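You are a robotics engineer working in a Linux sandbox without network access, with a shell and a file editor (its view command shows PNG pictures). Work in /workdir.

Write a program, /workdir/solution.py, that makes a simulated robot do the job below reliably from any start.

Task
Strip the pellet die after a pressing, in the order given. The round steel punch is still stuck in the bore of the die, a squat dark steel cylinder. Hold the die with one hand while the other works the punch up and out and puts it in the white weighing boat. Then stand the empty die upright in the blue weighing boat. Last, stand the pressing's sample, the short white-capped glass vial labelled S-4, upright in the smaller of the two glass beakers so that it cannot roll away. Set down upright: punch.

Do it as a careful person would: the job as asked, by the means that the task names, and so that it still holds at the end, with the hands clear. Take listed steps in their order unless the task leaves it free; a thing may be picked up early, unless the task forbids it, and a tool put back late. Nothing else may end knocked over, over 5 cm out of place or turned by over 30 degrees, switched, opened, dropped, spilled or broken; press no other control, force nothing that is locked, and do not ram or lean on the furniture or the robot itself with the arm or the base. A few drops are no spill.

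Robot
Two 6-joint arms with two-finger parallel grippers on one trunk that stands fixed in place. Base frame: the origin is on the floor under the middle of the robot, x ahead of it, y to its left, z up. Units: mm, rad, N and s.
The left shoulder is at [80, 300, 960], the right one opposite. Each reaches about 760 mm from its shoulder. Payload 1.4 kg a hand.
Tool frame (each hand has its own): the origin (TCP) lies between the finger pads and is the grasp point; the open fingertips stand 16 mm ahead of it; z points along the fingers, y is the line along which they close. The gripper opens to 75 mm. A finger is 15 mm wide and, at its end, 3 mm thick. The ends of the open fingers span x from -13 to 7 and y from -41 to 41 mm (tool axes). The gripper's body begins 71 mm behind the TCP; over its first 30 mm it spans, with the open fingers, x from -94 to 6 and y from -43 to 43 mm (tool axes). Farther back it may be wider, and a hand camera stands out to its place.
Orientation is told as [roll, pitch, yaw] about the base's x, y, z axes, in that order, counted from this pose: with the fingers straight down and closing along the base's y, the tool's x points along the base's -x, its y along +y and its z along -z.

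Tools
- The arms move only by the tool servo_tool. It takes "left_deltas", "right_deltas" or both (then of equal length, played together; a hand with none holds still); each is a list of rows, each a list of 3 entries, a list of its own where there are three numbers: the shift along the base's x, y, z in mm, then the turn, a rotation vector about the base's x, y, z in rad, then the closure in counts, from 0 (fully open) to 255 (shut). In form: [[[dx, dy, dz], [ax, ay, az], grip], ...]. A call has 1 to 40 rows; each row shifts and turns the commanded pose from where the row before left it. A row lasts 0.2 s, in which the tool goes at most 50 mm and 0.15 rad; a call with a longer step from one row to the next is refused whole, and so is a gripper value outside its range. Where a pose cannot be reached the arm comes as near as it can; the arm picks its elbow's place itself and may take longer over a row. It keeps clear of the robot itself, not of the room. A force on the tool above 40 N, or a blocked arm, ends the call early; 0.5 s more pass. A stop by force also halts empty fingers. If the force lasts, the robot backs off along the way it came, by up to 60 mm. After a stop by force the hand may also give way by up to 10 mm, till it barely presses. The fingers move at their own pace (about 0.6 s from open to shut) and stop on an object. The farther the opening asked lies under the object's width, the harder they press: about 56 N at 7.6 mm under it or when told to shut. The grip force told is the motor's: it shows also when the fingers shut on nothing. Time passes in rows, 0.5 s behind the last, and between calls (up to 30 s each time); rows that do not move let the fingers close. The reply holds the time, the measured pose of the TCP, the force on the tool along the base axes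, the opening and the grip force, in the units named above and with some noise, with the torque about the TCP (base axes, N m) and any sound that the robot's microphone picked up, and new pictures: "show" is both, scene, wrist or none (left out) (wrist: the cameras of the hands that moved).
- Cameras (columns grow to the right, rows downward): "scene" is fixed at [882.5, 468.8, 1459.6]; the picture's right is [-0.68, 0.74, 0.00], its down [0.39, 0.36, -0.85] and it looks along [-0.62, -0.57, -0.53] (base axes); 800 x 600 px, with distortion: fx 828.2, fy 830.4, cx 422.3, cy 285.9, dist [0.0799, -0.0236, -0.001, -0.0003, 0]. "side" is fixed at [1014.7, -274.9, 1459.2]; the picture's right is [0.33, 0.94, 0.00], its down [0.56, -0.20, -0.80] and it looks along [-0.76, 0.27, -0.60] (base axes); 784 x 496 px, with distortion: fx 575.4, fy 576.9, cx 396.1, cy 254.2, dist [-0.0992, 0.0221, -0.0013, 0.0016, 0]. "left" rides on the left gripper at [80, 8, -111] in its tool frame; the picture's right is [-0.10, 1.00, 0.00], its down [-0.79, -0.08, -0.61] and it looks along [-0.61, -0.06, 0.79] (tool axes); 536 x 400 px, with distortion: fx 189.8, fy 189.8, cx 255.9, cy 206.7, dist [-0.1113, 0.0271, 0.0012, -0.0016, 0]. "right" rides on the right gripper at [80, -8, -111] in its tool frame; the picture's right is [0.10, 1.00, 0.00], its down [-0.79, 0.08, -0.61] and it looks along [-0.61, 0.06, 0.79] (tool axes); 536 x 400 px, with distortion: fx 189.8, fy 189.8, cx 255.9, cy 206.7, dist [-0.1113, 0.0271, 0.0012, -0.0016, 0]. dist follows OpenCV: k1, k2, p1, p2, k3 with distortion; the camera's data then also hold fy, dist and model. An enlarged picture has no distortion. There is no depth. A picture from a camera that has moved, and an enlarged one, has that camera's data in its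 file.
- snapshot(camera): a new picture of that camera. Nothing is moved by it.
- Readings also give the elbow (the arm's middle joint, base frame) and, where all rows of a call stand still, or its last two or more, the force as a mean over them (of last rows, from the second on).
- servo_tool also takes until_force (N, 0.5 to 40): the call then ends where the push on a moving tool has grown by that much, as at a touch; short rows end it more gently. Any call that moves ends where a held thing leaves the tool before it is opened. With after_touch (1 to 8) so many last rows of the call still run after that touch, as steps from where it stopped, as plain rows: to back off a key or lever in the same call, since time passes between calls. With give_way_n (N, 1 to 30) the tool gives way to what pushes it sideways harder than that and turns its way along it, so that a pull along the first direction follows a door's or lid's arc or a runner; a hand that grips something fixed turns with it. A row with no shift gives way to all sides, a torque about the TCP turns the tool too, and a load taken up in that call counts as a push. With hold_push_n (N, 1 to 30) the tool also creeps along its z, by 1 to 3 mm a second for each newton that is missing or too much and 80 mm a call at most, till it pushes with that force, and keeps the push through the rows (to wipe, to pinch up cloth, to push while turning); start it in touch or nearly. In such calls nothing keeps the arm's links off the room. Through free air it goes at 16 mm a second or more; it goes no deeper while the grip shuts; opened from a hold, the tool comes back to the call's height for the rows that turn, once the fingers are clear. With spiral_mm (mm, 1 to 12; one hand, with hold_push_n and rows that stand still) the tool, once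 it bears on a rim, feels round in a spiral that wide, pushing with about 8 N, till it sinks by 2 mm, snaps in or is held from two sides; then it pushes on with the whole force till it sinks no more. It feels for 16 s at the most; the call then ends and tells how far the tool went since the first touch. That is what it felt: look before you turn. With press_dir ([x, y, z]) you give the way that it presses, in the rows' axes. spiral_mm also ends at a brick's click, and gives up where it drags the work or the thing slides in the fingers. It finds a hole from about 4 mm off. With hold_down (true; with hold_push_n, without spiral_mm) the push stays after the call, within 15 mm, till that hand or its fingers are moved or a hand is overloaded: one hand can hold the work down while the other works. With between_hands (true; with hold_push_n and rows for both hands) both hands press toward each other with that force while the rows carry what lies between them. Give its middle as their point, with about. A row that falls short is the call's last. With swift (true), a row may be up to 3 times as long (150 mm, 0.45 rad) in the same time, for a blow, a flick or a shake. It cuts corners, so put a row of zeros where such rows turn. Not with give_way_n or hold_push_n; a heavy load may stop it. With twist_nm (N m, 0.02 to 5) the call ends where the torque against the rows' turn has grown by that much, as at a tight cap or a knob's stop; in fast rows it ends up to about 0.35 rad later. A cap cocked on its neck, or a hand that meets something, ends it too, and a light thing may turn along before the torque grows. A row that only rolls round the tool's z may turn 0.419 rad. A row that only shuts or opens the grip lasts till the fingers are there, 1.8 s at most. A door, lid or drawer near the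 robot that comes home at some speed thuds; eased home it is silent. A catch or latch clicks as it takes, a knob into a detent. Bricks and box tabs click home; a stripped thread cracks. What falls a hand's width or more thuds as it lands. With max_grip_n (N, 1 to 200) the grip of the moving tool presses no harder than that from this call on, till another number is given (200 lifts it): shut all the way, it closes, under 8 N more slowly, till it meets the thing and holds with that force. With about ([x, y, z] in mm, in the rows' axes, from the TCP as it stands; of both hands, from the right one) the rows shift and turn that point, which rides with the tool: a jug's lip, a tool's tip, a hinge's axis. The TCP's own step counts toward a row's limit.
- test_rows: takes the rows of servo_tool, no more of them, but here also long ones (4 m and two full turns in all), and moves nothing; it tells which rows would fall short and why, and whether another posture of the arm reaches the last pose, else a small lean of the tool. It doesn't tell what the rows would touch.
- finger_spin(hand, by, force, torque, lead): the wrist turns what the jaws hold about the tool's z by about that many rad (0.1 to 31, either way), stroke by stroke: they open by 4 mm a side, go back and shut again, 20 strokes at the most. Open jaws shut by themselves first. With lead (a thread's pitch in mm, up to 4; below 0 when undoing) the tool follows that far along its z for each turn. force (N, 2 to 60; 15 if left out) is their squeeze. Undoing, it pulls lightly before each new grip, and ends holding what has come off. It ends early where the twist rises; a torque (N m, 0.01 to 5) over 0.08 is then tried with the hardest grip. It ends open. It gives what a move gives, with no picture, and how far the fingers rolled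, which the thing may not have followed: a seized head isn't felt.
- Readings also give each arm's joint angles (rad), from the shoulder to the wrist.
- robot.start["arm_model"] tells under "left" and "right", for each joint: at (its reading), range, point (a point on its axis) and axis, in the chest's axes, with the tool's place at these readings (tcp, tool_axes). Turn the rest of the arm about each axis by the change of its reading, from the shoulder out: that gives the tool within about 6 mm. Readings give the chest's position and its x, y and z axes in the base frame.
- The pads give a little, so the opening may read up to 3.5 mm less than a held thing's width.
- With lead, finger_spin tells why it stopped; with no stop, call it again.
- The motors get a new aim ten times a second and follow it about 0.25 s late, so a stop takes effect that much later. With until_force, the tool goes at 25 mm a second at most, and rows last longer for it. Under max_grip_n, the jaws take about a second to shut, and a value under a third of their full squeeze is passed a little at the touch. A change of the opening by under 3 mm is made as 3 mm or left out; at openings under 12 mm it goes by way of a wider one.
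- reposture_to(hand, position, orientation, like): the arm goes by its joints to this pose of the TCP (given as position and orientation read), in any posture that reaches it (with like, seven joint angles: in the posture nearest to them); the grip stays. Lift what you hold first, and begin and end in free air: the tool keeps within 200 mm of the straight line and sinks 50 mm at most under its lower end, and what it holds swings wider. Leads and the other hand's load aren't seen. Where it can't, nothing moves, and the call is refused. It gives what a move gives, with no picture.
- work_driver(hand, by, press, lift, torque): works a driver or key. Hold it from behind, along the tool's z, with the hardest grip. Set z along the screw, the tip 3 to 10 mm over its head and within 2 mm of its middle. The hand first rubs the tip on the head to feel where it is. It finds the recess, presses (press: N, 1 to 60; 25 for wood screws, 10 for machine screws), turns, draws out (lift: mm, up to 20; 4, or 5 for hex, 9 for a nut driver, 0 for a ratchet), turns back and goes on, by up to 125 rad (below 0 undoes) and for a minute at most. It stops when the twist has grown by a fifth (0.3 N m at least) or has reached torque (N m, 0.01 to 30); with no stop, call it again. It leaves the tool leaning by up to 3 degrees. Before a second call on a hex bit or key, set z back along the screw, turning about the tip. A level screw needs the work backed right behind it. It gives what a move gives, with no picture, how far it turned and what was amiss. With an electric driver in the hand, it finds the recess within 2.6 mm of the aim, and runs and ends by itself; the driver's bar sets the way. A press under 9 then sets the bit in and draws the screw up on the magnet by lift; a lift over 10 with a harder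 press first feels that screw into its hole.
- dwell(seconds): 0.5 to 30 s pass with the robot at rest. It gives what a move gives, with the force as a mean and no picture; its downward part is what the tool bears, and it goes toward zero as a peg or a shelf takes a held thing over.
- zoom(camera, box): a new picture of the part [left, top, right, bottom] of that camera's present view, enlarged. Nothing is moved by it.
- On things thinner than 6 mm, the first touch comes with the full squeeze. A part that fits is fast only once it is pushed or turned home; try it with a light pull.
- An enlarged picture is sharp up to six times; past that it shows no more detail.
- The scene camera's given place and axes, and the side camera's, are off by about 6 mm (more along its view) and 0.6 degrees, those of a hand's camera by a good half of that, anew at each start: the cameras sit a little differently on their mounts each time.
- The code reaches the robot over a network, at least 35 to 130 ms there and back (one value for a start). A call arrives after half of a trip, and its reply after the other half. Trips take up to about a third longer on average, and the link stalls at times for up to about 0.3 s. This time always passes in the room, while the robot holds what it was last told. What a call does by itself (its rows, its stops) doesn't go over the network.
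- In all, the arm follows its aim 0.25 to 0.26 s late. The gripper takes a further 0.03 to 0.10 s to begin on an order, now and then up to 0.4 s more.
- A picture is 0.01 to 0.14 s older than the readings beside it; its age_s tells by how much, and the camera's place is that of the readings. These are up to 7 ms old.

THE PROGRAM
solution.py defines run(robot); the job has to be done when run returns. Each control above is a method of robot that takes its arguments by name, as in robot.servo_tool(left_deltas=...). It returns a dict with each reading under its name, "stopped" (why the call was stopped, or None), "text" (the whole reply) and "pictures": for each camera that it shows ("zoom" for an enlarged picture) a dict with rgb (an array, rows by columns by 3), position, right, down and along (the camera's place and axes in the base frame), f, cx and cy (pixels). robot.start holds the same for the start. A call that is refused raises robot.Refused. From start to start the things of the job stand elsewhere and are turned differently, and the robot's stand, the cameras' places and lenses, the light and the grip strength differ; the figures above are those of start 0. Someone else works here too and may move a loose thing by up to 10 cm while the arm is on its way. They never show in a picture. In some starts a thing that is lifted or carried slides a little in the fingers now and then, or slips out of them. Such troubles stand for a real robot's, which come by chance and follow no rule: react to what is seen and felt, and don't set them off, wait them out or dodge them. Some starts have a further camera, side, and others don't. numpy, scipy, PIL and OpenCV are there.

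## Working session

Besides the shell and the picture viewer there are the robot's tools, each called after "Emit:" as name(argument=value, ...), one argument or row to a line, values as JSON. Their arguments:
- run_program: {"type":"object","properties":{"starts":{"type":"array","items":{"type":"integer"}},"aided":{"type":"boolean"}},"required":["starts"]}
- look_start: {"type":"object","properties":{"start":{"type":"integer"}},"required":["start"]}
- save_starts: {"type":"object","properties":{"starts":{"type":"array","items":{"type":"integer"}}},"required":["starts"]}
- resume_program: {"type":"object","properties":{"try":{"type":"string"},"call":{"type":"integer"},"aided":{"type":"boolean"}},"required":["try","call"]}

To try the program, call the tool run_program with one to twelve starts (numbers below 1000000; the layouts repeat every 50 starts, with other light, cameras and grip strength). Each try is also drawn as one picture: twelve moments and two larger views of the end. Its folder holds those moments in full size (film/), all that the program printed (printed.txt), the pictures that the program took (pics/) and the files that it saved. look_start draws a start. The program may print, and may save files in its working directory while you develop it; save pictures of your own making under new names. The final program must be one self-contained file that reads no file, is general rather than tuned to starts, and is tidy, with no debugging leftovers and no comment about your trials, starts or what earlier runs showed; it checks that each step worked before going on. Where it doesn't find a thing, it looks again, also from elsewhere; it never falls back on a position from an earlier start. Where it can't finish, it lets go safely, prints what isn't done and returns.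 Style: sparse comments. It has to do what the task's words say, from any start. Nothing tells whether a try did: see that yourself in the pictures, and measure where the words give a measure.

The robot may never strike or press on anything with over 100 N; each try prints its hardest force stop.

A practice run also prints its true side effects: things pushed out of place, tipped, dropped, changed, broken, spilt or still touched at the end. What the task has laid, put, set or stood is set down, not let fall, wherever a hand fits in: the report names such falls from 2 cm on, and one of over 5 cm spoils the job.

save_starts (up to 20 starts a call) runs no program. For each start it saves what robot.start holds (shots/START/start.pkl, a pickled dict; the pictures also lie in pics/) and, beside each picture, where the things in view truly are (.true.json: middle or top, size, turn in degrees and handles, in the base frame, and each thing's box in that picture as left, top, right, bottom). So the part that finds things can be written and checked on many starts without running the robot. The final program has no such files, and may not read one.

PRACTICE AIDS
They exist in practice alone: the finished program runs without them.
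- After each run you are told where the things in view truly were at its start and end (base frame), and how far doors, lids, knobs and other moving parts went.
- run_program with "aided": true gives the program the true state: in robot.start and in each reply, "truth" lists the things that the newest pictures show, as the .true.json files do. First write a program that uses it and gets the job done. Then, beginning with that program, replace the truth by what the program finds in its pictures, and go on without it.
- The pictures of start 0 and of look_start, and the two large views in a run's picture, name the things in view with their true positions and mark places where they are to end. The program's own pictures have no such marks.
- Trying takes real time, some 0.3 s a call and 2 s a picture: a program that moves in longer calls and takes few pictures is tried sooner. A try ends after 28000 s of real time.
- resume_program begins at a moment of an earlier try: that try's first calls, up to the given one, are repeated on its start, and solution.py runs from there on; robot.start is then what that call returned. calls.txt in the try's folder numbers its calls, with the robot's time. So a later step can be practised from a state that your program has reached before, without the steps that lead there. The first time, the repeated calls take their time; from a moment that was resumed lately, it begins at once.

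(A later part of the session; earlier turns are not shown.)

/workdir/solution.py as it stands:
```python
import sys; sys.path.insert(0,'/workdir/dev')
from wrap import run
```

```bash
cd /workdir && ls && cp dev/final_a.py solution.py && wc -l solution.py && md5sum solution.py dev/final_a.py dev/main.py && ls dev | head -80
```

```text
dev
lg
lg2
pics
runs
shots
solution.py
start0
1359 solution.py
30472e96bfab3a2d67b26c5df3b3f563  solution.py
30472e96bfab3a2d67b26c5df3b3f563  dev/final_a.py
30472e96bfab3a2d67b26c5df3b3f563  dev/main.py
__pycache__
a.png
an6.py
b.png
calib.py
calib2.py
cases.pkl
common.py
ctl.py
eye.py
fallen.py
faults.py
final_a.py
kin.py
kin0.py
kin2.py
lib0.py
main.py
main_v1.py
main_v2.py
main_v3.py
main_v4.py
main_v5.py
main_v6.py
main_v7.py
main_v8.py
main_v9.py
margins.py
o0.txt
o1.txt
ov.py
pc.pkl
pics.py
plan.py
rec.py
sat0.0.pkl
sat0.8.pkl
scan.py
sheet0.png
sheet1.png
sheet2.png
sheet3.png
stub.py
t1.py
t10.py
t11.py
t12.py
t13.py
t2.py
t20.py
t21.py
t22.py
t3.py
t30.py
t31.py
t4.py
t5.py
t6.py
t7.py
t8.py
t9.py
tiles.jpg
tiles.py
v1.py
v2.py
vis.py
wrap.py
```

```bash
cd /workdir && cat dev/pics.py && ls runs | tail -20 && ls runs/029_start49 && cat runs/029_start49/printed.txt | head -60
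```

```text
import sys,glob,cv2,numpy as np
d=sys.argv[1]; ims=[]
for k in sys.argv[2].split(','):
    f=glob.glob(f'/workdir/runs/{d}/pics/{int(k):03d}_*.png')
    if not f: continue
    im=cv2.imread(f[0]); im=(255*(im/255.)**.75).astype(np.uint8); im=cv2.resize(im,(400,300),interpolation=cv2.INTER_AREA); cv2.putText(im,k,(4,16),0,0.5,(0,255,255),2); ims.append(im)
while len(ims)%4: ims.append(ims[0]*0)
cv2.imwrite('/workdir/dev/tiles.jpg',np.vstack([np.hstack(ims[i:i+4]) for i in range(0,len(ims),4)]))
027_start413
027_start414
027_start415
027_start425
027_start432
028_start503
028_start519
028_start526
028_start538
029_start40
029_start41
029_start42
029_start43
029_start44
029_start45
029_start46
029_start47
029_start48
029_start49
030_start49
calls.txt
film
film.png
pics
printed.txt
solution.py
Setback: the die left the fingers.
Setback: the blue boat isn't where it was.
Setback: stopped in row 2 (right hand): the arm was blocked; the commanded pose is now the measured one.
Setback: the die left the fingers.
Setback: the die left the fingers.
Setback: the die isn't where it was.
Setback: the blue boat isn't where it was.
Setback: the die left the fingers.
Setback: the blue boat isn't where it was.
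Stopped because the vial isn't to be seen. Not done: vial into the small beaker.
```

```bash
cd /workdir && grep -n "^def \|^class \|^    def " solution.py
```

```text
23:class Setback(Exception):
27:class Impasse(Exception):
31:def turn(vector):
35:def turn_of(matrix):
39:def unit(v):
43:def apart(a, b):
47:def tilt(rot):
51:def steady(rot):
56:def tipped(bearing, angle):
61:def bearing_of(rot):
65:def on_bench(pos, height=0.0):
69:def around(pos, half):
73:def placed(spheres, pose):
77:def postures(angle):
83:def middle_of(shape, pose):
87:def from_foot(shape, rot):
92:def hull_of(profile):
98:class Lathe:
102:    def __init__(self, profile, rings, opaque_from=0.0, weight=0.0):
107:    def outline(self, eye, pitch=1.5):
133:class Boat:
139:    def outline(self, eye, pitch=1.5):
153:class OpenFingers:
159:    def outline(self, eye, pitch=1.0):
169:def loaded_die(rise):
197:class View:
200:    def __init__(self, picture):
211:    def project(self, points):
223:    def scale(self, point):
226:    def masks(self, uv):
230:    def shows(self, uv, margin=3):
233:    def hide(self, points):
236:    def box(self, point, radius):
242:    def colours(self, points):
248:    def gradient(self):
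253:    def noise(self):
257:    def field(self, blur):
269:    def trace(self, points, tangents):
274:    def nearest_edges(self, uv, normal, width):
297:def refine(view, shape, seed, prior, spread, start=2.5):
326:def sweep(view, shape, places, rots, blur):
341:def likeliest(view, shape, patches, rots, blur, count, spacing):
351:def search(view, shape, prior, spread, reach, depths=(0,), rots=None):
364:def best_depth(view, shape, seen, prior):
371:def scan(view, shape, area, angle, count):
382:def any_posture(view, shape, spots):
395:def best_of(sightings, enough=1.0):
405:def blueness(view, boat):
411:def white_capped(view, vial):
430:def attitude(heading, lean):
435:def forward(rot):
439:def lean_of(rot):
443:def landing(shape, hold, foot, heading, lying=False):
452:def shifted(pose, back=0.0, up=0.0, aside=0.0):
456:def distance(a, b, lever):
460:def between(a, b, step):
465:def joints_for(side, pose):
479:def pose_for(side, q):
488:def jacobian_for(side, q):
495:def hand_spheres(opening):
506:def clearance(spheres, obstacles):
515:def gap_between(a, b):
519:class Hand:
522:    def __init__(self, name, start):
538:    def note(self, reading):
544:    def pose(self):
548:    def reading_at(self, pose):
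552:    def bias(self):
556:    def give(self, joints):
560:    def bearing(self, bias):
565:    def ease(self, pose):
571:    def rows(self, waypoints=(), step=30.0, load=None, bias=None):
592:    def view(self, picture=None):
601:    def learn(self, seen, where):
620:    def take(self, thing, where):
626:    def release(self):
630:    def cargo(self):
634:    def landing(self, foot, heading, lying=False):
637:    def spheres(self):
644:class Grip(namedtuple("Grip", "height past width force leans")):
647:    def pose(self, where, heading, lean):
652:    def hold(self, lean):
657:    def opening(self):
674:class Thing:
677:    def __init__(self, name, shape, grips=(None, None, None), seat=0.0, blue=None):
683:    def pos(self):
687:    def upright(self):
691:    def obstacle(self):
696:    def coloured_like(self, view, seen):
699:    def is_in(self, vessel, within=28):
703:class Job:
704:    def __init__(self, robot):
720:    def other(self, hand):
723:    def nearer(self, point):
727:    def front(self):
733:    def play(self, rows, **options):
750:    def move(self, paths, step=30.0, within=None):
765:    def grip(self, hand, opening, force=200):
769:    def obstacles(self, *but):
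773:    def route(self, hand, goal, margin, start=None):
789:    def park(self, hand):
797:    def placed_view(self, camera, picture=None):
804:    def picture(self, camera, point=None, radius=None):
811:    def covers(self, camera, point):
815:    def calibrate(self, hand):
827:    def resting(self, view, thing, seen):
848:    def inspect(self, camera, thing, guess, reach):
862:    def study(self, camera, thing, guess):
872:    def hunt(self, camera, thing, area):
886:    def revisit(self, cameras, thing):
890:    def from_above(self, hand, spot, height, looks):
899:    def rounds_of_looks(self, thing, wide):
912:    def plausible(self, thing, seen):
918:    def locate(self, thing, wide=True):
936:    def look_for_punch_in_die(self):
946:    def take_stock(self):
962:    def sight(self, hand, thing, where, reach):
974:    def check_hold(self, hand):
990:    def rating(self, hand, poses, opening, obstacles):
1003:    def stations(self, grasp):
1010:    def pick_rating(self, hand, where, grip, heading, lean, obstacles):
1017:    def place_rating(self, hand, pose, thing, obstacles, rim):
1020:    def plan_transfer(self, thing, grip, spots, vessel=None, hands=None):
1037:    def plan_landing(self, hand, spot, vessel=None, lying=False):
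1052:    def plan_pull(self, spot, puller):
1063:    def free_spots(self, thing, near):
1076:    def handy_spots(self, hand, thing):
1084:    def approach(self, hand, thing, grip, heading, lean, where, stages):
1105:    def settle(self, hand, thing, grip, heading, lean, where):
1114:    def close_on(self, hand, thing, grip, where):
1121:    def pick(self, thing, plan):
1136:    def set_down(self, hand, pose, gap):
1146:    def let_go(self, hand, gap):
1160:    def pose_in(self, hand, vessel, spot, heading, height):
1170:    def sight_vessel(self, hand, vessel):
1192:    def put(self, hand, vessel):
1208:    def put_aside(self, hand, spots):
1225:    def pull(self, puller, bias, length):
1246:    def roomier_spot(self, puller, rating):
1257:    def strip(self):
1283:    def set_upright(self, thing):
1296:    def advance(self, thing, vessel):
1307:    def clear_hands(self):
1317:    def left_to_do(self):
1322:    def work(self):
1337:    def give_up(self):
1351:def run(robot):
```

```bash
cd /workdir && sed -n 1,200p solution.py
```

```text
"""Strips a pellet die: punch to the white boat, die to the blue boat, sample vial to the small beaker."""
from collections import namedtuple
from functools import cached_property, lru_cache
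from itertools import chain, product

import cv2
import numpy as np
from scipy.spatial.distance import cdist
from scipy.spatial.transform import Rotation

BENCH = 860.0
AREA = np.array([[270.0, -520.0], [770.0, 520.0]])
UP = np.array([0.0, 0.0, 1.0])
UPRIGHT, LYING = 8, 90

Pose = namedtuple("Pose", "pos rot", defaults=[np.eye(3)])
Sighting = namedtuple("Sighting", "pos rot score")
Obstacle = namedtuple("Obstacle", "middle radius top")
Plan = namedtuple("Plan", "rating grip hand heading lean")
Miss = namedtuple("Miss", "thing pos hand heading")


class Setback(Exception):
    """A step went wrong and has to be begun again."""


class Impasse(Exception):
    """The job can't go on."""


def turn(vector):
    return Rotation.from_rotvec(vector).as_matrix()


def turn_of(matrix):
    return Rotation.from_matrix(matrix).as_rotvec()


def unit(v):
    return v / np.maximum(np.linalg.norm(v, axis=-1, keepdims=True), 1e-9)


def apart(a, b):
    return float(np.hypot(a[0] - b[0], a[1] - b[1]))


def tilt(rot):
    return float(np.degrees(np.arccos(np.clip(rot[2, 2], -1, 1))))


def steady(rot):
    """Whether a thing in this posture rests without leaning on anything."""
    return abs((tilt(rot) + 45) % 90 - 45) < UPRIGHT


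def tipped(bearing, angle):
    """The rotation that tips an upright thing by that many degrees toward the bearing."""
    return turn(np.radians(angle) * np.array([-np.sin(bearing), np.cos(bearing), 0]))


def bearing_of(rot):
    return float(np.arctan2(rot[1, 2], rot[0, 2]))


def on_bench(pos, height=0.0):
    return np.array([pos[0], pos[1], BENCH + height])


def around(pos, half):
    return np.clip(pos[:2] + [[-half], [half]], *AREA)


def placed(spheres, pose):
    return np.c_[pose.pos + spheres[:, :3] @ pose.rot.T, spheres[:, 3]]


def postures(angle):
    """Rotations that tip a thing by that many degrees, all round."""
    count = max(1, int(30 * np.sin(np.radians(angle))))
    return [tipped(bearing, angle) for bearing in np.arange(count) * 2 * np.pi / count]


def middle_of(shape, pose):
    return pose.pos + pose.rot[:, 2] * shape.height / 2


def from_foot(shape, rot):
    """The way to the base of a shape that rests in this posture, from the floor under its middle."""
    return -np.r_[rot[:2, 2] * shape.height / 2, (shape.hull[:, :3] @ rot[2]).min()]


def hull_of(profile):
    return np.array([(r * np.cos(a), r * np.sin(a), z, 0) for r, z in profile for a in np.arange(16) * np.pi / 8])


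# Shapes: outline(eye) gives the visible edges as points and tangents, from the middle of the base.

class Lathe:
    """A thing of revolution; profile and rings are (radius, height) pairs."""
    yaws = np.zeros(1)

    def __init__(self, profile, rings, opaque_from=0.0, weight=0.0):
        self.profile, self.rings, self.opaque_from, self.weight = np.array(profile, float), rings, opaque_from, weight
        self.radius, self.height = self.profile.max(0)
        self.hull = hull_of(profile)

    def outline(self, eye, pitch=1.5):
        bearing, distance = np.arctan2(eye[1], eye[0]), np.hypot(eye[0], eye[1])
        points, tangents = [], []
        for r, z in self.rings:
            a = bearing + np.linspace(0, 2 * np.pi, int(2 * np.pi * r / pitch), endpoint=False)
            points.append(np.c_[r * np.cos(a), r * np.sin(a), np.full_like(a, z)])
            tangents.append(np.c_[-np.sin(a), np.cos(a), 0 * a])
        for (r0, z0), (r1, z1) in zip(self.profile, self.profile[1:]):
            if z1 - z0 < 3:
                continue
            slope = (r1 - r0) / (z1 - z0)
            grazing = (r0 + slope * (eye[2] - z0)) / max(distance, 1e-6)
            if abs(grazing) > 0.95:
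                continue
            z = np.arange(z0 + pitch / 2, z1, pitch * 0.7)
            r = r0 + slope * (z - z0)
            for a in bearing + np.array([1, -1]) * np.arccos(grazing):
                points.append(np.c_[r * np.cos(a), r * np.sin(a), z])
                tangents.append(np.tile([slope * np.cos(a), slope * np.sin(a), 1], (len(z), 1)))
        points, tangents = np.vstack(points), np.vstack(tangents)
        rays = points[:, None] + np.arange(1.0, 70.0, 1.5)[None, :, None] * unit(eye - points)[:, None]
        wall = np.interp(rays[..., 2], self.profile[:, 1], self.profile[:, 0], left=0, right=0)
        hidden = ((np.hypot(rays[..., 0], rays[..., 1]) < wall - 0.15) & (rays[..., 2] > self.opaque_from)).any(1)
        return points[~hidden], tangents[~hidden]


class Boat:
    """A square weighing boat, known by the two edges of its rim."""
    radius, height = 44.0, 20.0
    hull = hull_of([(22, 0), (radius, height)])
    yaws = np.radians(np.arange(0, 90, 6))

    def outline(self, eye, pitch=1.5):
        points, tangents = [], []
        for half, corner, z in ((35.0, 12.2, 19.6), (32.5, 10.4, 20.2)):
            flat = half - corner
            y, a = np.arange(-flat, flat, pitch), np.arange(0, np.pi / 2, pitch / corner)
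            p = np.r_[np.c_[np.full_like(y, half), y], flat + corner * np.c_[np.cos(a), np.sin(a)]]
            t = np.r_[np.tile([0, 1], (len(y), 1)), np.c_[-np.sin(a), np.cos(a)]]
            for k in range(4):
                quarter = turn(UP * k * np.pi / 2)
                points.append(np.c_[p, np.full(len(p), z)] @ quarter.T)
                tangents.append(np.c_[t, np.zeros(len(t))] @ quarter.T)
        return np.vstack(points), np.vstack(tangents)


class OpenFingers:
    """The wide open fingers as the hand's camera sees them, in the tool frame."""
    yaws = np.zeros(1)
    corners = np.array([(7, 50.8, -27.7), (6.5, 45.1, -13.7), (5.5, 41, 16.3), (5.5, 38.05, 16.3),
                        (-6.5, 38.05, 16.3), (-26.5, 38.05, -9.2)])

    def outline(self, eye, pitch=1.0):
        points, tangents = [], []
        for line in (self.corners, self.corners * [1, -1, 1]):
            for a, b in zip(line, line[1:]):
                steps = np.arange(pitch / 2, np.linalg.norm(b - a), pitch)[:, None]
                points.append(a + steps * unit(b - a))
                tangents.append(np.tile(unit(b - a), (len(steps), 1)))
        return np.vstack(points), np.vstack(tangents)


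def loaded_die(rise):
    """The die with the punch drawn that far out of it."""
    head = [(14.2, 43.81), (14.2, 50.8 + rise), (17, 50.81 + rise), (17, 58 + rise), (16, 59 + rise)]
    rings = [(17, 50.81 + rise), (16.8, 58.4 + rise)]
    return Lathe(list(DIE.profile) + head, DIE.rings + rings, weight=DIE.weight + PUNCH.weight)


DIE = Lathe([(26, 0), (26, 39.7), (20, 43.8)], [(26, 0), (26, 39.7), (20, 43.8), (14.4, 43.8)], weight=4.8)
PUNCH = Lathe([(14.2, 0), (14.2, 42.8), (17, 42.81), (17, 50), (16, 51)],
              [(14.2, 0), (17, 42.81), (16.8, 50.4)], weight=2.8)
VIAL = Lathe([(13.5, 1), (13.5, 43), (10, 47), (10, 51), (12.1, 51.01), (12.1, 62), (11, 63)],
             [(13.1, 0.6), (12, 51.01), (11.9, 62.5)], opaque_from=51)
LABELLED_VIAL = Lathe(VIAL.profile, VIAL.rings + [(13.5, 11.8), (13.5, 32)], opaque_from=51)
BEAKER = Lathe([(27.05, 1), (27.05, 72), (28, 75.5)], [(26.4, 1.0), (28, 75.5)], opaque_from=99)
BOAT = Boat()
PUNCH_SEAT, DIE_TOP = 8.0, 40.0


# Finding shapes in pictures. A spread holds how far a fit may stray from its prior: three shifts and three turns.

FIXED_SPREAD = np.array([8, 8, 8, 0.01, 0.01, 0.02])
STEADY_SPREAD = np.array([8, 8, 8, 0.025, 0.025, 0.15])
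LOOSE_SPREAD = np.array([8, 8, 8, 0.1, 0.1, 0.1])
HAND_SPREAD = np.array([15, 15, 15, 0.06, 0.06, 0.1])
HELD_SPREAD = np.array([8, 0.7, 8, 0.01, 0.12, 0.01])
FAINT, LIKELY, FAIR, SURE = 0.38, 0.45, 0.54, 0.64


class View:
    """A picture with its camera and its edges."""

    def __init__(self, picture):
```

```bash
cd /workdir && sed -n 425,830p solution.py
```

```text
DOWN = np.diag([-1.0, 1.0, -1.0])
OPEN = 75.0
HEADINGS = np.arange(-130, 131, 5)


def attitude(heading, lean):
    """Fingers leaning from the vertical toward the heading, both in degrees, and closing level."""
    return turn(UP * np.radians(heading)) @ turn([0, -np.radians(lean), 0]) @ DOWN


def forward(rot):
    return unit(np.cross(rot[:, 1], UP))


def lean_of(rot):
    return float(np.degrees(np.arctan2(rot[:, 2] @ forward(rot), -rot[2, 2])))


def landing(shape, hold, foot, heading, lying=False):
    """The hand's pose in which what it holds rests at that place."""
    axis = hold.rot[:, 2]
    across = unit([0, 1, 0] - axis[1] * axis)
    posture = turn(UP * np.radians(heading)) @ tipped(0, lying * np.copysign(LYING, -axis[0]))
    rot = posture @ np.array([np.cross(across, axis), across, axis])
    return Pose(foot + from_foot(shape, posture) - rot @ hold.pos, rot)


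def shifted(pose, back=0.0, up=0.0, aside=0.0):
    return Pose(pose.pos - back * forward(pose.rot) + up * UP + aside * pose.rot[:, 1], pose.rot)


def distance(a, b, lever):
    return max(np.linalg.norm(b.pos - a.pos), lever * np.linalg.norm(turn_of(b.rot @ a.rot.T)))


def between(a, b, step):
    spin, count = turn_of(b.rot @ a.rot.T), int(distance(a, b, 250) / step) + 1
    return [Pose(a.pos + t * (b.pos - a.pos), turn(t * spin) @ a.rot) for t in np.linspace(0, 1, count + 1)[1:]]


def joints_for(side, pose):
    x, y, h = pose.pos + pose.rot @ WRIST - [60, 300 * side, 960]
    swing = np.arctan2(y, x)
    local = turn(-UP * swing) @ pose.rot
    z = local[:, 2]
    pitch = np.arctan2(z[0], z[2]) % (2 * np.pi)
    r, h = np.hypot(x, y) - 20 - LINK * np.sin(pitch), h - LINK * np.cos(pitch)
    bend = np.arccos(np.clip((r * r + h * h - UPPER ** 2 - FORE ** 2) / (2 * UPPER * FORE), -1, np.cos(LOW[2] - CRANK)))
    shoulder = np.arctan2(r, h) - np.arctan2(FORE * np.sin(bend), UPPER + FORE * np.cos(bend))
    level = np.array([np.cos(pitch), 0, -np.sin(pitch)])
    roll = np.arctan2(np.cross(level, local[:, 0]) @ z, level @ local[:, 0])
    return np.array([swing, shoulder, bend + CRANK, pitch - shoulder - bend - CRANK, np.arcsin(np.clip(z[1], -1, 1)), roll])


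def pose_for(side, q):
    angles = np.array([q[1], q[1] + q[2] - CRANK, q[1] + q[2] + q[3]])
    lengths = np.array([UPPER, FORE, LINK])
    swing = turn(UP * q[0])
    rot = swing @ turn([0, angles[2], 0]) @ turn([-q[4], 0, 0]) @ turn(UP * q[5])
    wrist = swing @ [20 + lengths @ np.sin(angles), 0, lengths @ np.cos(angles)] + [60, 300 * side, 960]
    return Pose(wrist - rot @ WRIST, rot)


def jacobian_for(side, q):
    here = pose_for(side, q)
    nudged = [pose_for(side, q + 1e-5 * e) for e in np.eye(6)]
    return np.array([np.r_[p.pos - here.pos, turn_of(p.rot @ here.rot.T)] for p in nudged]).T / 1e-5


@lru_cache
def hand_spheres(opening):
    """The hand as spheres (x, y, z, radius) in the tool frame."""
    spheres = [(80, 0, -111, 20), (55, 0, -115, 7), (35, 0, -118, 7), (15, 0, -121, 7), (-44, 0, -185, 42)]
    spheres += [(-44, 0, z, 32) for z in (-105, -130, -155)]
    spheres += [(x, y, -78, 10) for x in (-84, -64, -44, -24, -4) for y in (-35, -18, 0, 18, 35)]
    for z, edge in ((15, -7), (10, -11), (4, -16), (-4, -22), (-14, -30), (-24, -38), (-35, -47), (-46, -64), (-60, -92)):
        r = 3.5 - z / 8
        spheres += [(x, s * (opening / 2 + r), z, r) for x in np.linspace(edge + r, 6 - r, 5) for s in (1, -1)]
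    return np.array(spheres, float)


def clearance(spheres, obstacles):
    gaps = [99.0]
    for middle, radius, top in obstacles:
        beside, above = np.hypot(*(spheres[:, :2] - middle).T) - radius, spheres[:, 2] - top
        gap = np.where((beside > 0) & (above > 0), np.hypot(beside, above), np.maximum(beside, above))
        gaps.append((gap - spheres[:, 3]).min())
    return min(gaps)


def gap_between(a, b):
    return (cdist(a[:, :3], b[:, :3]) - a[:, None, 3] - b[None, :, 3]).min()


class Hand:
    """One arm. Its readings are off by joint errors that are learnt from what its camera sees."""

    def __init__(self, name, start):
        self.name, self.side = name, 1 if name == "left" else -1
        self.error, self.shift = np.zeros(6), np.zeros(3)
        self.doubt = np.diag(np.square([0.015, 0.015, 0.015, 0.04, 0.04, 0.04]))
        self.slack = np.zeros(6)
        self.opening, self.load = OPEN, 0.0
        self.held = self.hold = self.hold_width = self.taken_at = None
        self.carrying = False
        self.note(start)
        self.aim = self.looked_from = self.read
        self.lens = start["pictures"][name]
        self.mount = np.zeros(3)
        view, (pos, rot) = View(self.lens), self.pose
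        self.eye, self.eye_axes = rot.T @ (view.eye - pos), view.axes @ rot
        self.home = Pose(np.array([340.0, 330.0 * self.side, BENCH + 200]), attitude(0, 40))

    def note(self, reading):
        rot = Rotation.from_euler("xyz", reading[self.name + "_orientation"]).as_matrix() @ DOWN
        self.read = joints_for(self.side, Pose(np.array(reading[self.name + "_position"]), rot))
        self.width = reading[self.name + "_width"]

    @property
    def pose(self):
        pos, rot = pose_for(self.side, self.read + self.error)
        return Pose(pos + self.shift, rot)

    def reading_at(self, pose):
        return joints_for(self.side, Pose(pose.pos - self.shift, pose.rot)) - self.error

    @property
    def bias(self):
        """What the aim leads the joints by, apart from play and load."""
        return self.aim - self.read - PLAY * self.slack - self.load * self.give(self.read)

    def give(self, joints):
        """How far the joints yield to each newton of downward force."""
        return jacobian_for(self.side, joints)[2] / 1000 / STIFFNESS

    def bearing(self, bias):
        """The downward force on the hand, from how far the joints lag."""
        give = self.give(self.read)
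        return self.load + give @ (self.bias - bias) / (give @ give)

    def ease(self, pose):
        """1 well within the joints' ranges, 0 at their ends or where the other arm begins."""
        q = self.reading_at(pose)
        margins = np.minimum(q - LOW, HIGH - q) / [0.3, 0.3, 0.5, 0.3, 0.3, 0.3]
        return min(1.0, margins.min(), (self.side * pose.pos[1] + 200) / 40)

    def rows(self, waypoints=(), step=30.0, load=None, bias=None):
        """Servo rows through the waypoints that make up for the joints' play and for the load."""
        bias = self.bias if bias is None else bias
        path = [self.pose]
        for pose in waypoints:
            path += between(path[-1], pose, step)
        joints = [self.reading_at(pose) for pose in path]
        loads = np.linspace(self.load, self.load if load is None else load, len(path))
        closure = int(round(255 * (1 - self.opening / OPEN)))
        rows = []
        for before, q, self.load in zip(joints, joints[1:], loads[1:]):
            travel = np.sign(q - before) * np.maximum(np.abs(q - before) - 0.001, 0)
            self.slack = np.clip(self.slack + travel / 0.0015, -1, 1)
            aim = np.clip(q + bias + PLAY * self.slack + self.load * self.give(q), LOW - 0.03, HIGH + 0.03)
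            old, new = pose_for(self.side, self.aim), pose_for(self.side, aim)
            shift, spin = new.pos - old.pos, turn_of(new.rot @ old.rot.T)
            count = int(max(np.linalg.norm(shift) / 49, np.linalg.norm(spin) / 0.147)) + 1
            rows += [[(shift / count).tolist(), (spin / count).tolist(), closure]] * count
            self.aim = aim
        return rows or [[[0, 0, 0], [0, 0, 0], closure]]

    def view(self, picture=None):
        view = View(picture or self.lens)
        if picture:
            rot = view.axes.T @ self.eye_axes
            self.read = joints_for(self.side, Pose(view.eye - rot @ self.eye, rot))
        pos, rot = self.pose
        view.eye, view.axes = pos + rot @ (self.eye + self.mount), self.eye_axes @ rot.T
        return view

    def learn(self, seen, where):
        """Correct the hand's pose so that what was seen comes near the pose expected; returns the thing's pose."""
        moved = min(np.linalg.norm(self.read - self.looked_from), 1.0)
        self.looked_from = self.read
        self.doubt = self.doubt + np.diag(np.square(np.array([1, 1, 1, 3, 3, 3]) * (0.001 + 0.005 * moved)))
        old, upright = self.pose, tilt(where.rot) < UPRIGHT
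        j = jacobian_for(self.side, self.read + self.error)
        effect = np.r_[j[:3] + np.cross(j[3:].T, seen.pos - old.pos).T, j[3:5]]
        miss = np.r_[where.pos - seen.pos, np.cross(seen.rot[:, 2], where.rot[:, 2])[:2]]
        noise = np.diag(np.square([12, 12, 0.7, 0.012, 0.012] if upright else [12, 12, 3, 0.15, 0.15]))
        gain = self.doubt @ effect.T @ np.linalg.inv(effect @ self.doubt @ effect.T + noise)
        self.error = self.error + gain @ miss
        self.doubt = self.doubt - gain @ effect @ self.doubt
        spin = self.pose.rot @ old.rot.T
        unshifted = self.pose.pos + spin @ (seen.pos - old.pos) - self.shift
        self.shift = np.clip(where.pos - unshifted, -18, 18) * [1, 1, 0]
        pos = unshifted + self.shift
        return Pose(np.r_[pos[:2], where.pos[2]]) if upright else Pose(pos, spin @ seen.rot)

    def take(self, thing, where):
        pos, rot = self.pose
        axis = unit(rot.T @ where.rot[:, 2] * [1, 0, 1])
        self.hold = Pose(rot.T @ (where.pos - pos) * [1, 0, 1], np.c_[np.cross([0, 1, 0], axis), [0, 1, 0], axis])
        self.held, self.hold_width, self.taken_at = thing, self.width, self.pose

    def release(self):
        self.held, self.carrying = None, False

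    @property
    def cargo(self):
        pos, rot = self.pose
        return Pose(pos + rot @ self.hold.pos, rot @ self.hold.rot)

    def landing(self, foot, heading, lying=False):
        return landing(self.held.shape, self.hold, foot, heading, lying)

    def spheres(self):
        spheres = hand_spheres(round(self.width))
        return np.r_[spheres, placed(self.held.shape.hull, self.hold)] if self.held else spheres


# The things of the job.

class Grip(namedtuple("Grip", "height past width force leans")):
    """The fingertips' height and reach past the thing's axis, its width there, the squeeze and the leans that suit."""

    def pose(self, where, heading, lean):
        rot = attitude(heading, lean)
        tips = self.height * UP + np.sign(lean) * self.past * forward(rot)
        return Pose(where.pos + where.rot @ (tips - rot @ FINGERTIP), where.rot @ rot)

    def hold(self, lean):
        pos, rot = self.pose(Pose(np.zeros(3)), 0, lean)
        return Pose(-rot.T @ pos, rot.T)

    @property
    def opening(self):
        return min(self.width + 22, OPEN)


ANY_LEAN = [*range(30, 70, 5), *range(-30, -70, -5)]
CROSSWISE = [*range(70, 155, 10), *range(-70, -155, -10)]
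HOLD_DIE = Grip(31, 2, 52, 200, [59])
PULL_PUNCH = Grip(53.5, 5, 34, 200, [63])
LIFT_DIE = Grip(31, 8, 52, 200, range(30, 60, 5))
LIFT_PUNCH = Grip(44, 5, 34, 200, range(30, 70, 5))
LIFT_VIAL = Grip(57, 3.5, 24, 20, range(20, 50, 2))
DIE_GRIPS = LIFT_DIE, LIFT_DIE._replace(leans=ANY_LEAN), Grip(20, 8, 52, 200, CROSSWISE)
PUNCH_GRIPS = LIFT_PUNCH, LIFT_PUNCH._replace(leans=ANY_LEAN), Grip(18, 5, 28.4, 200, CROSSWISE)
VIAL_GRIPS = LIFT_VIAL, Grip(38, 2, 27, 20, ANY_LEAN), Grip(24, 3, 27, 20, CROSSWISE)
ROUNDS = 20


class Thing:
    """Something on the bench. What is handled has grips to lift it, to stand it up and to lay it down."""

    def __init__(self, name, shape, grips=(None, None, None), seat=0.0, blue=None):
        self.name, self.shape, self.seat, self.blue = name, shape, seat, blue
        self.lift, self.righting, self.laying = grips
        self.pose, self.dropped = None, False

    @property
    def pos(self):
        return self.pose.pos

    @property
    def upright(self):
        return tilt(self.pose.rot) < UPRIGHT

    @property
    def obstacle(self):
        points = placed(self.shape.hull, self.pose)
        middle = points[:, :2].mean(0)
        return Obstacle(middle, np.hypot(*(points[:, :2] - middle).T).max(), points[:, 2].max())

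    def coloured_like(self, view, seen):
        return self.blue is None or (blueness(view, seen) > 0.15) == self.blue

    def is_in(self, vessel, within=28):
        return bool(self.pose and vessel.pose) and apart(self.obstacle.middle, vessel.pos) < within


class Job:
    def __init__(self, robot):
        self.robot = robot
        self.hands = self.left, self.right = Hand("left", robot.start), Hand("right", robot.start)
        self.fixed = {name: robot.start["pictures"][name] for name in ("scene", "side") if name in robot.start["pictures"]}
        self.sag = dict.fromkeys(self.fixed, 0.0)
        self.die = Thing("die", loaded_die(0), DIE_GRIPS, seat=7.0)
        self.punch = Thing("punch", PUNCH, PUNCH_GRIPS, seat=3.0)
        self.vial = Thing("vial", VIAL, VIAL_GRIPS, seat=4.0)
        self.white = Thing("white boat", BOAT, blue=False)
        self.blue = Thing("blue boat", BOAT, blue=True)
        self.beaker = Thing("small beaker", BEAKER)
        self.vessels = [self.blue, self.white, self.beaker]
        self.things = self.vessels + [self.die, self.vial, self.punch]
        self.chores = [(self.punch, self.white), (self.die, self.blue), (self.vial, self.beaker)]
        self.footings, self.misses, self.pinning = [], [], []

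    def other(self, hand):
        return self.right if hand is self.left else self.left

    def nearer(self, point):
        return self.left if point[1] > 0 else self.right

    @property
    def front(self):
        """The bench is known to come this near to the robot."""
        return min(x for x, _ in self.footings)

    # Moving

    def play(self, rows, **options):
        length = max(map(len, rows.values()))
        rows = {hand: own + hand.rows() * (length - len(own)) for hand, own in rows.items()}
        for k in range(0, length, 40):
            reply = self.robot.servo_tool(**{hand.name + "_deltas": own[k:k + 40] for hand, own in rows.items()}, **options)
            trouble = reply["stopped"]
            for hand in self.hands:
                hand.note(reply)
                if hand.held and hand.width < hand.hold_width - 7:
                    trouble = f"the {hand.held.name} left the fingers"
                    hand.held.pose, hand.held.dropped = Pose(on_bench(hand.cargo.pos)), True
                    hand.release()
            if trouble:
                for hand in rows:
                    hand.aim, hand.load = hand.read, 0.0
                raise Setback(trouble)

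    def move(self, paths, step=30.0, within=None):
        """Follow the paths, then correct until each hand is about that near its last pose; joints stick and jump."""
        for hand in paths:
            if np.abs(hand.bias).max() > 0.12:  # the robot has cut its aim short at a joint's limit
                hand.aim = hand.aim - hand.bias
        for allowance in 0.35 * np.arange(8):
            self.play({hand: hand.rows(path, step) for hand, path in paths.items()})
            paths = {hand: path[-1:] for hand, path in paths.items()
                     if within and distance(hand.pose, path[-1], 70) > within + allowance}
            if not paths:
                return
        for hand, path in paths.items():
            if distance(hand.pose, path[-1], 70) > 4 + 2 * within:
                raise Setback(f"the {hand.name} hand doesn't get to its place")

    def grip(self, hand, opening, force=200):
        hand.opening = opening
        self.play({hand: hand.rows()}, max_grip_n=force)

    def obstacles(self, *but):
        carried = [hand.held for hand in self.hands if hand.carrying]
        return [thing.obstacle for thing in self.things if thing.pose and thing not in carried and thing not in but]

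    def route(self, hand, goal, margin, start=None):
        """A way just high enough over all that stands about, to the goal or above it. Cargo is carried low."""
        start = start or hand.pose
        path = [start] + between(start, goal, 25)
        if hand.carrying:
            path = [Pose(np.r_[pos[:2], goal.pos[2] - apart(pos, goal.pos) / 2], rot) for pos, rot in path]
        spheres, obstacles, needs = hand.spheres(), self.obstacles(), []
        for pose in path:
            x, y, z, r = placed(spheres, pose).T
            floor = np.full_like(z, BENCH)
            for middle, radius, top in obstacles:
                over = np.hypot(x - middle[0], y - middle[1]) < radius + r + margin
                floor[over] = np.maximum(floor[over], top)
            needs.append(pose.pos[2] + (floor + 0.7 * margin + r - z).max())
        return [Pose(np.r_[pos[:2], max(pos[2], *needs[max(k - 1, 0):k + 2])], rot) for k, (pos, rot) in enumerate(path)]

    def park(self, hand):
        if hand.pose.pos[2] < BENCH + 80:
            self.move({hand: [shifted(hand.pose, up=45)]}, 12)
        if distance(hand.pose, hand.home, 70) > 40:
            self.move({hand: self.route(hand, hand.home, 35)}, 45)

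    # Looking

    def placed_view(self, camera, picture=None):
        if isinstance(camera, Hand):
            return camera.view(picture)
        view = View(picture or self.fixed[camera])
        view.eye[2] += self.sag[camera]
        return view

    def picture(self, camera, point=None, radius=None):
        name = camera.name if isinstance(camera, Hand) else camera
        if point is None:
            return self.placed_view(camera, self.robot.snapshot(camera=name)["pictures"][name])
        box = self.placed_view(camera).box(point, radius)
        return self.placed_view(camera, self.robot.zoom(camera=name, box=box)["pictures"]["zoom"])

    def covers(self, camera, point):
        view = self.placed_view(camera)
        return view.shows(view.project(point))

    def calibrate(self, hand):
        """Find where the hand's camera sits by its view of the open fingers."""
        best = 0.5
        for lean in (40, 25, 55, 15):
            self.move({hand: [Pose(hand.home.pos, attitude(0, lean))]})
            view = self.picture(hand, hand.pose.pos, 50)
            seen = search(view, OpenFingers(), hand.pose, [5, 5, 5, 0.003, 0.003, 0.003], 10, np.arange(-15, 16, 3))
            if seen.score > best:
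                best, hand.mount = seen.score, hand.mount + hand.pose.rot.T @ (hand.pose.pos - seen.pos)
            if best > 0.68:
                return

    def resting(self, view, thing, seen):
        """The sighting slid along the line of sight until the thing rests on the die, in a vessel or on the bench."""
        score = seen.score + 0.07 * (thing is self.vial and tilt(seen.rot) > 45)  # lying glass has faint edges
        if score < LIKELY or not thing.coloured_like(view, seen) or thing is self.vial and not white_capped(view, seen):
```

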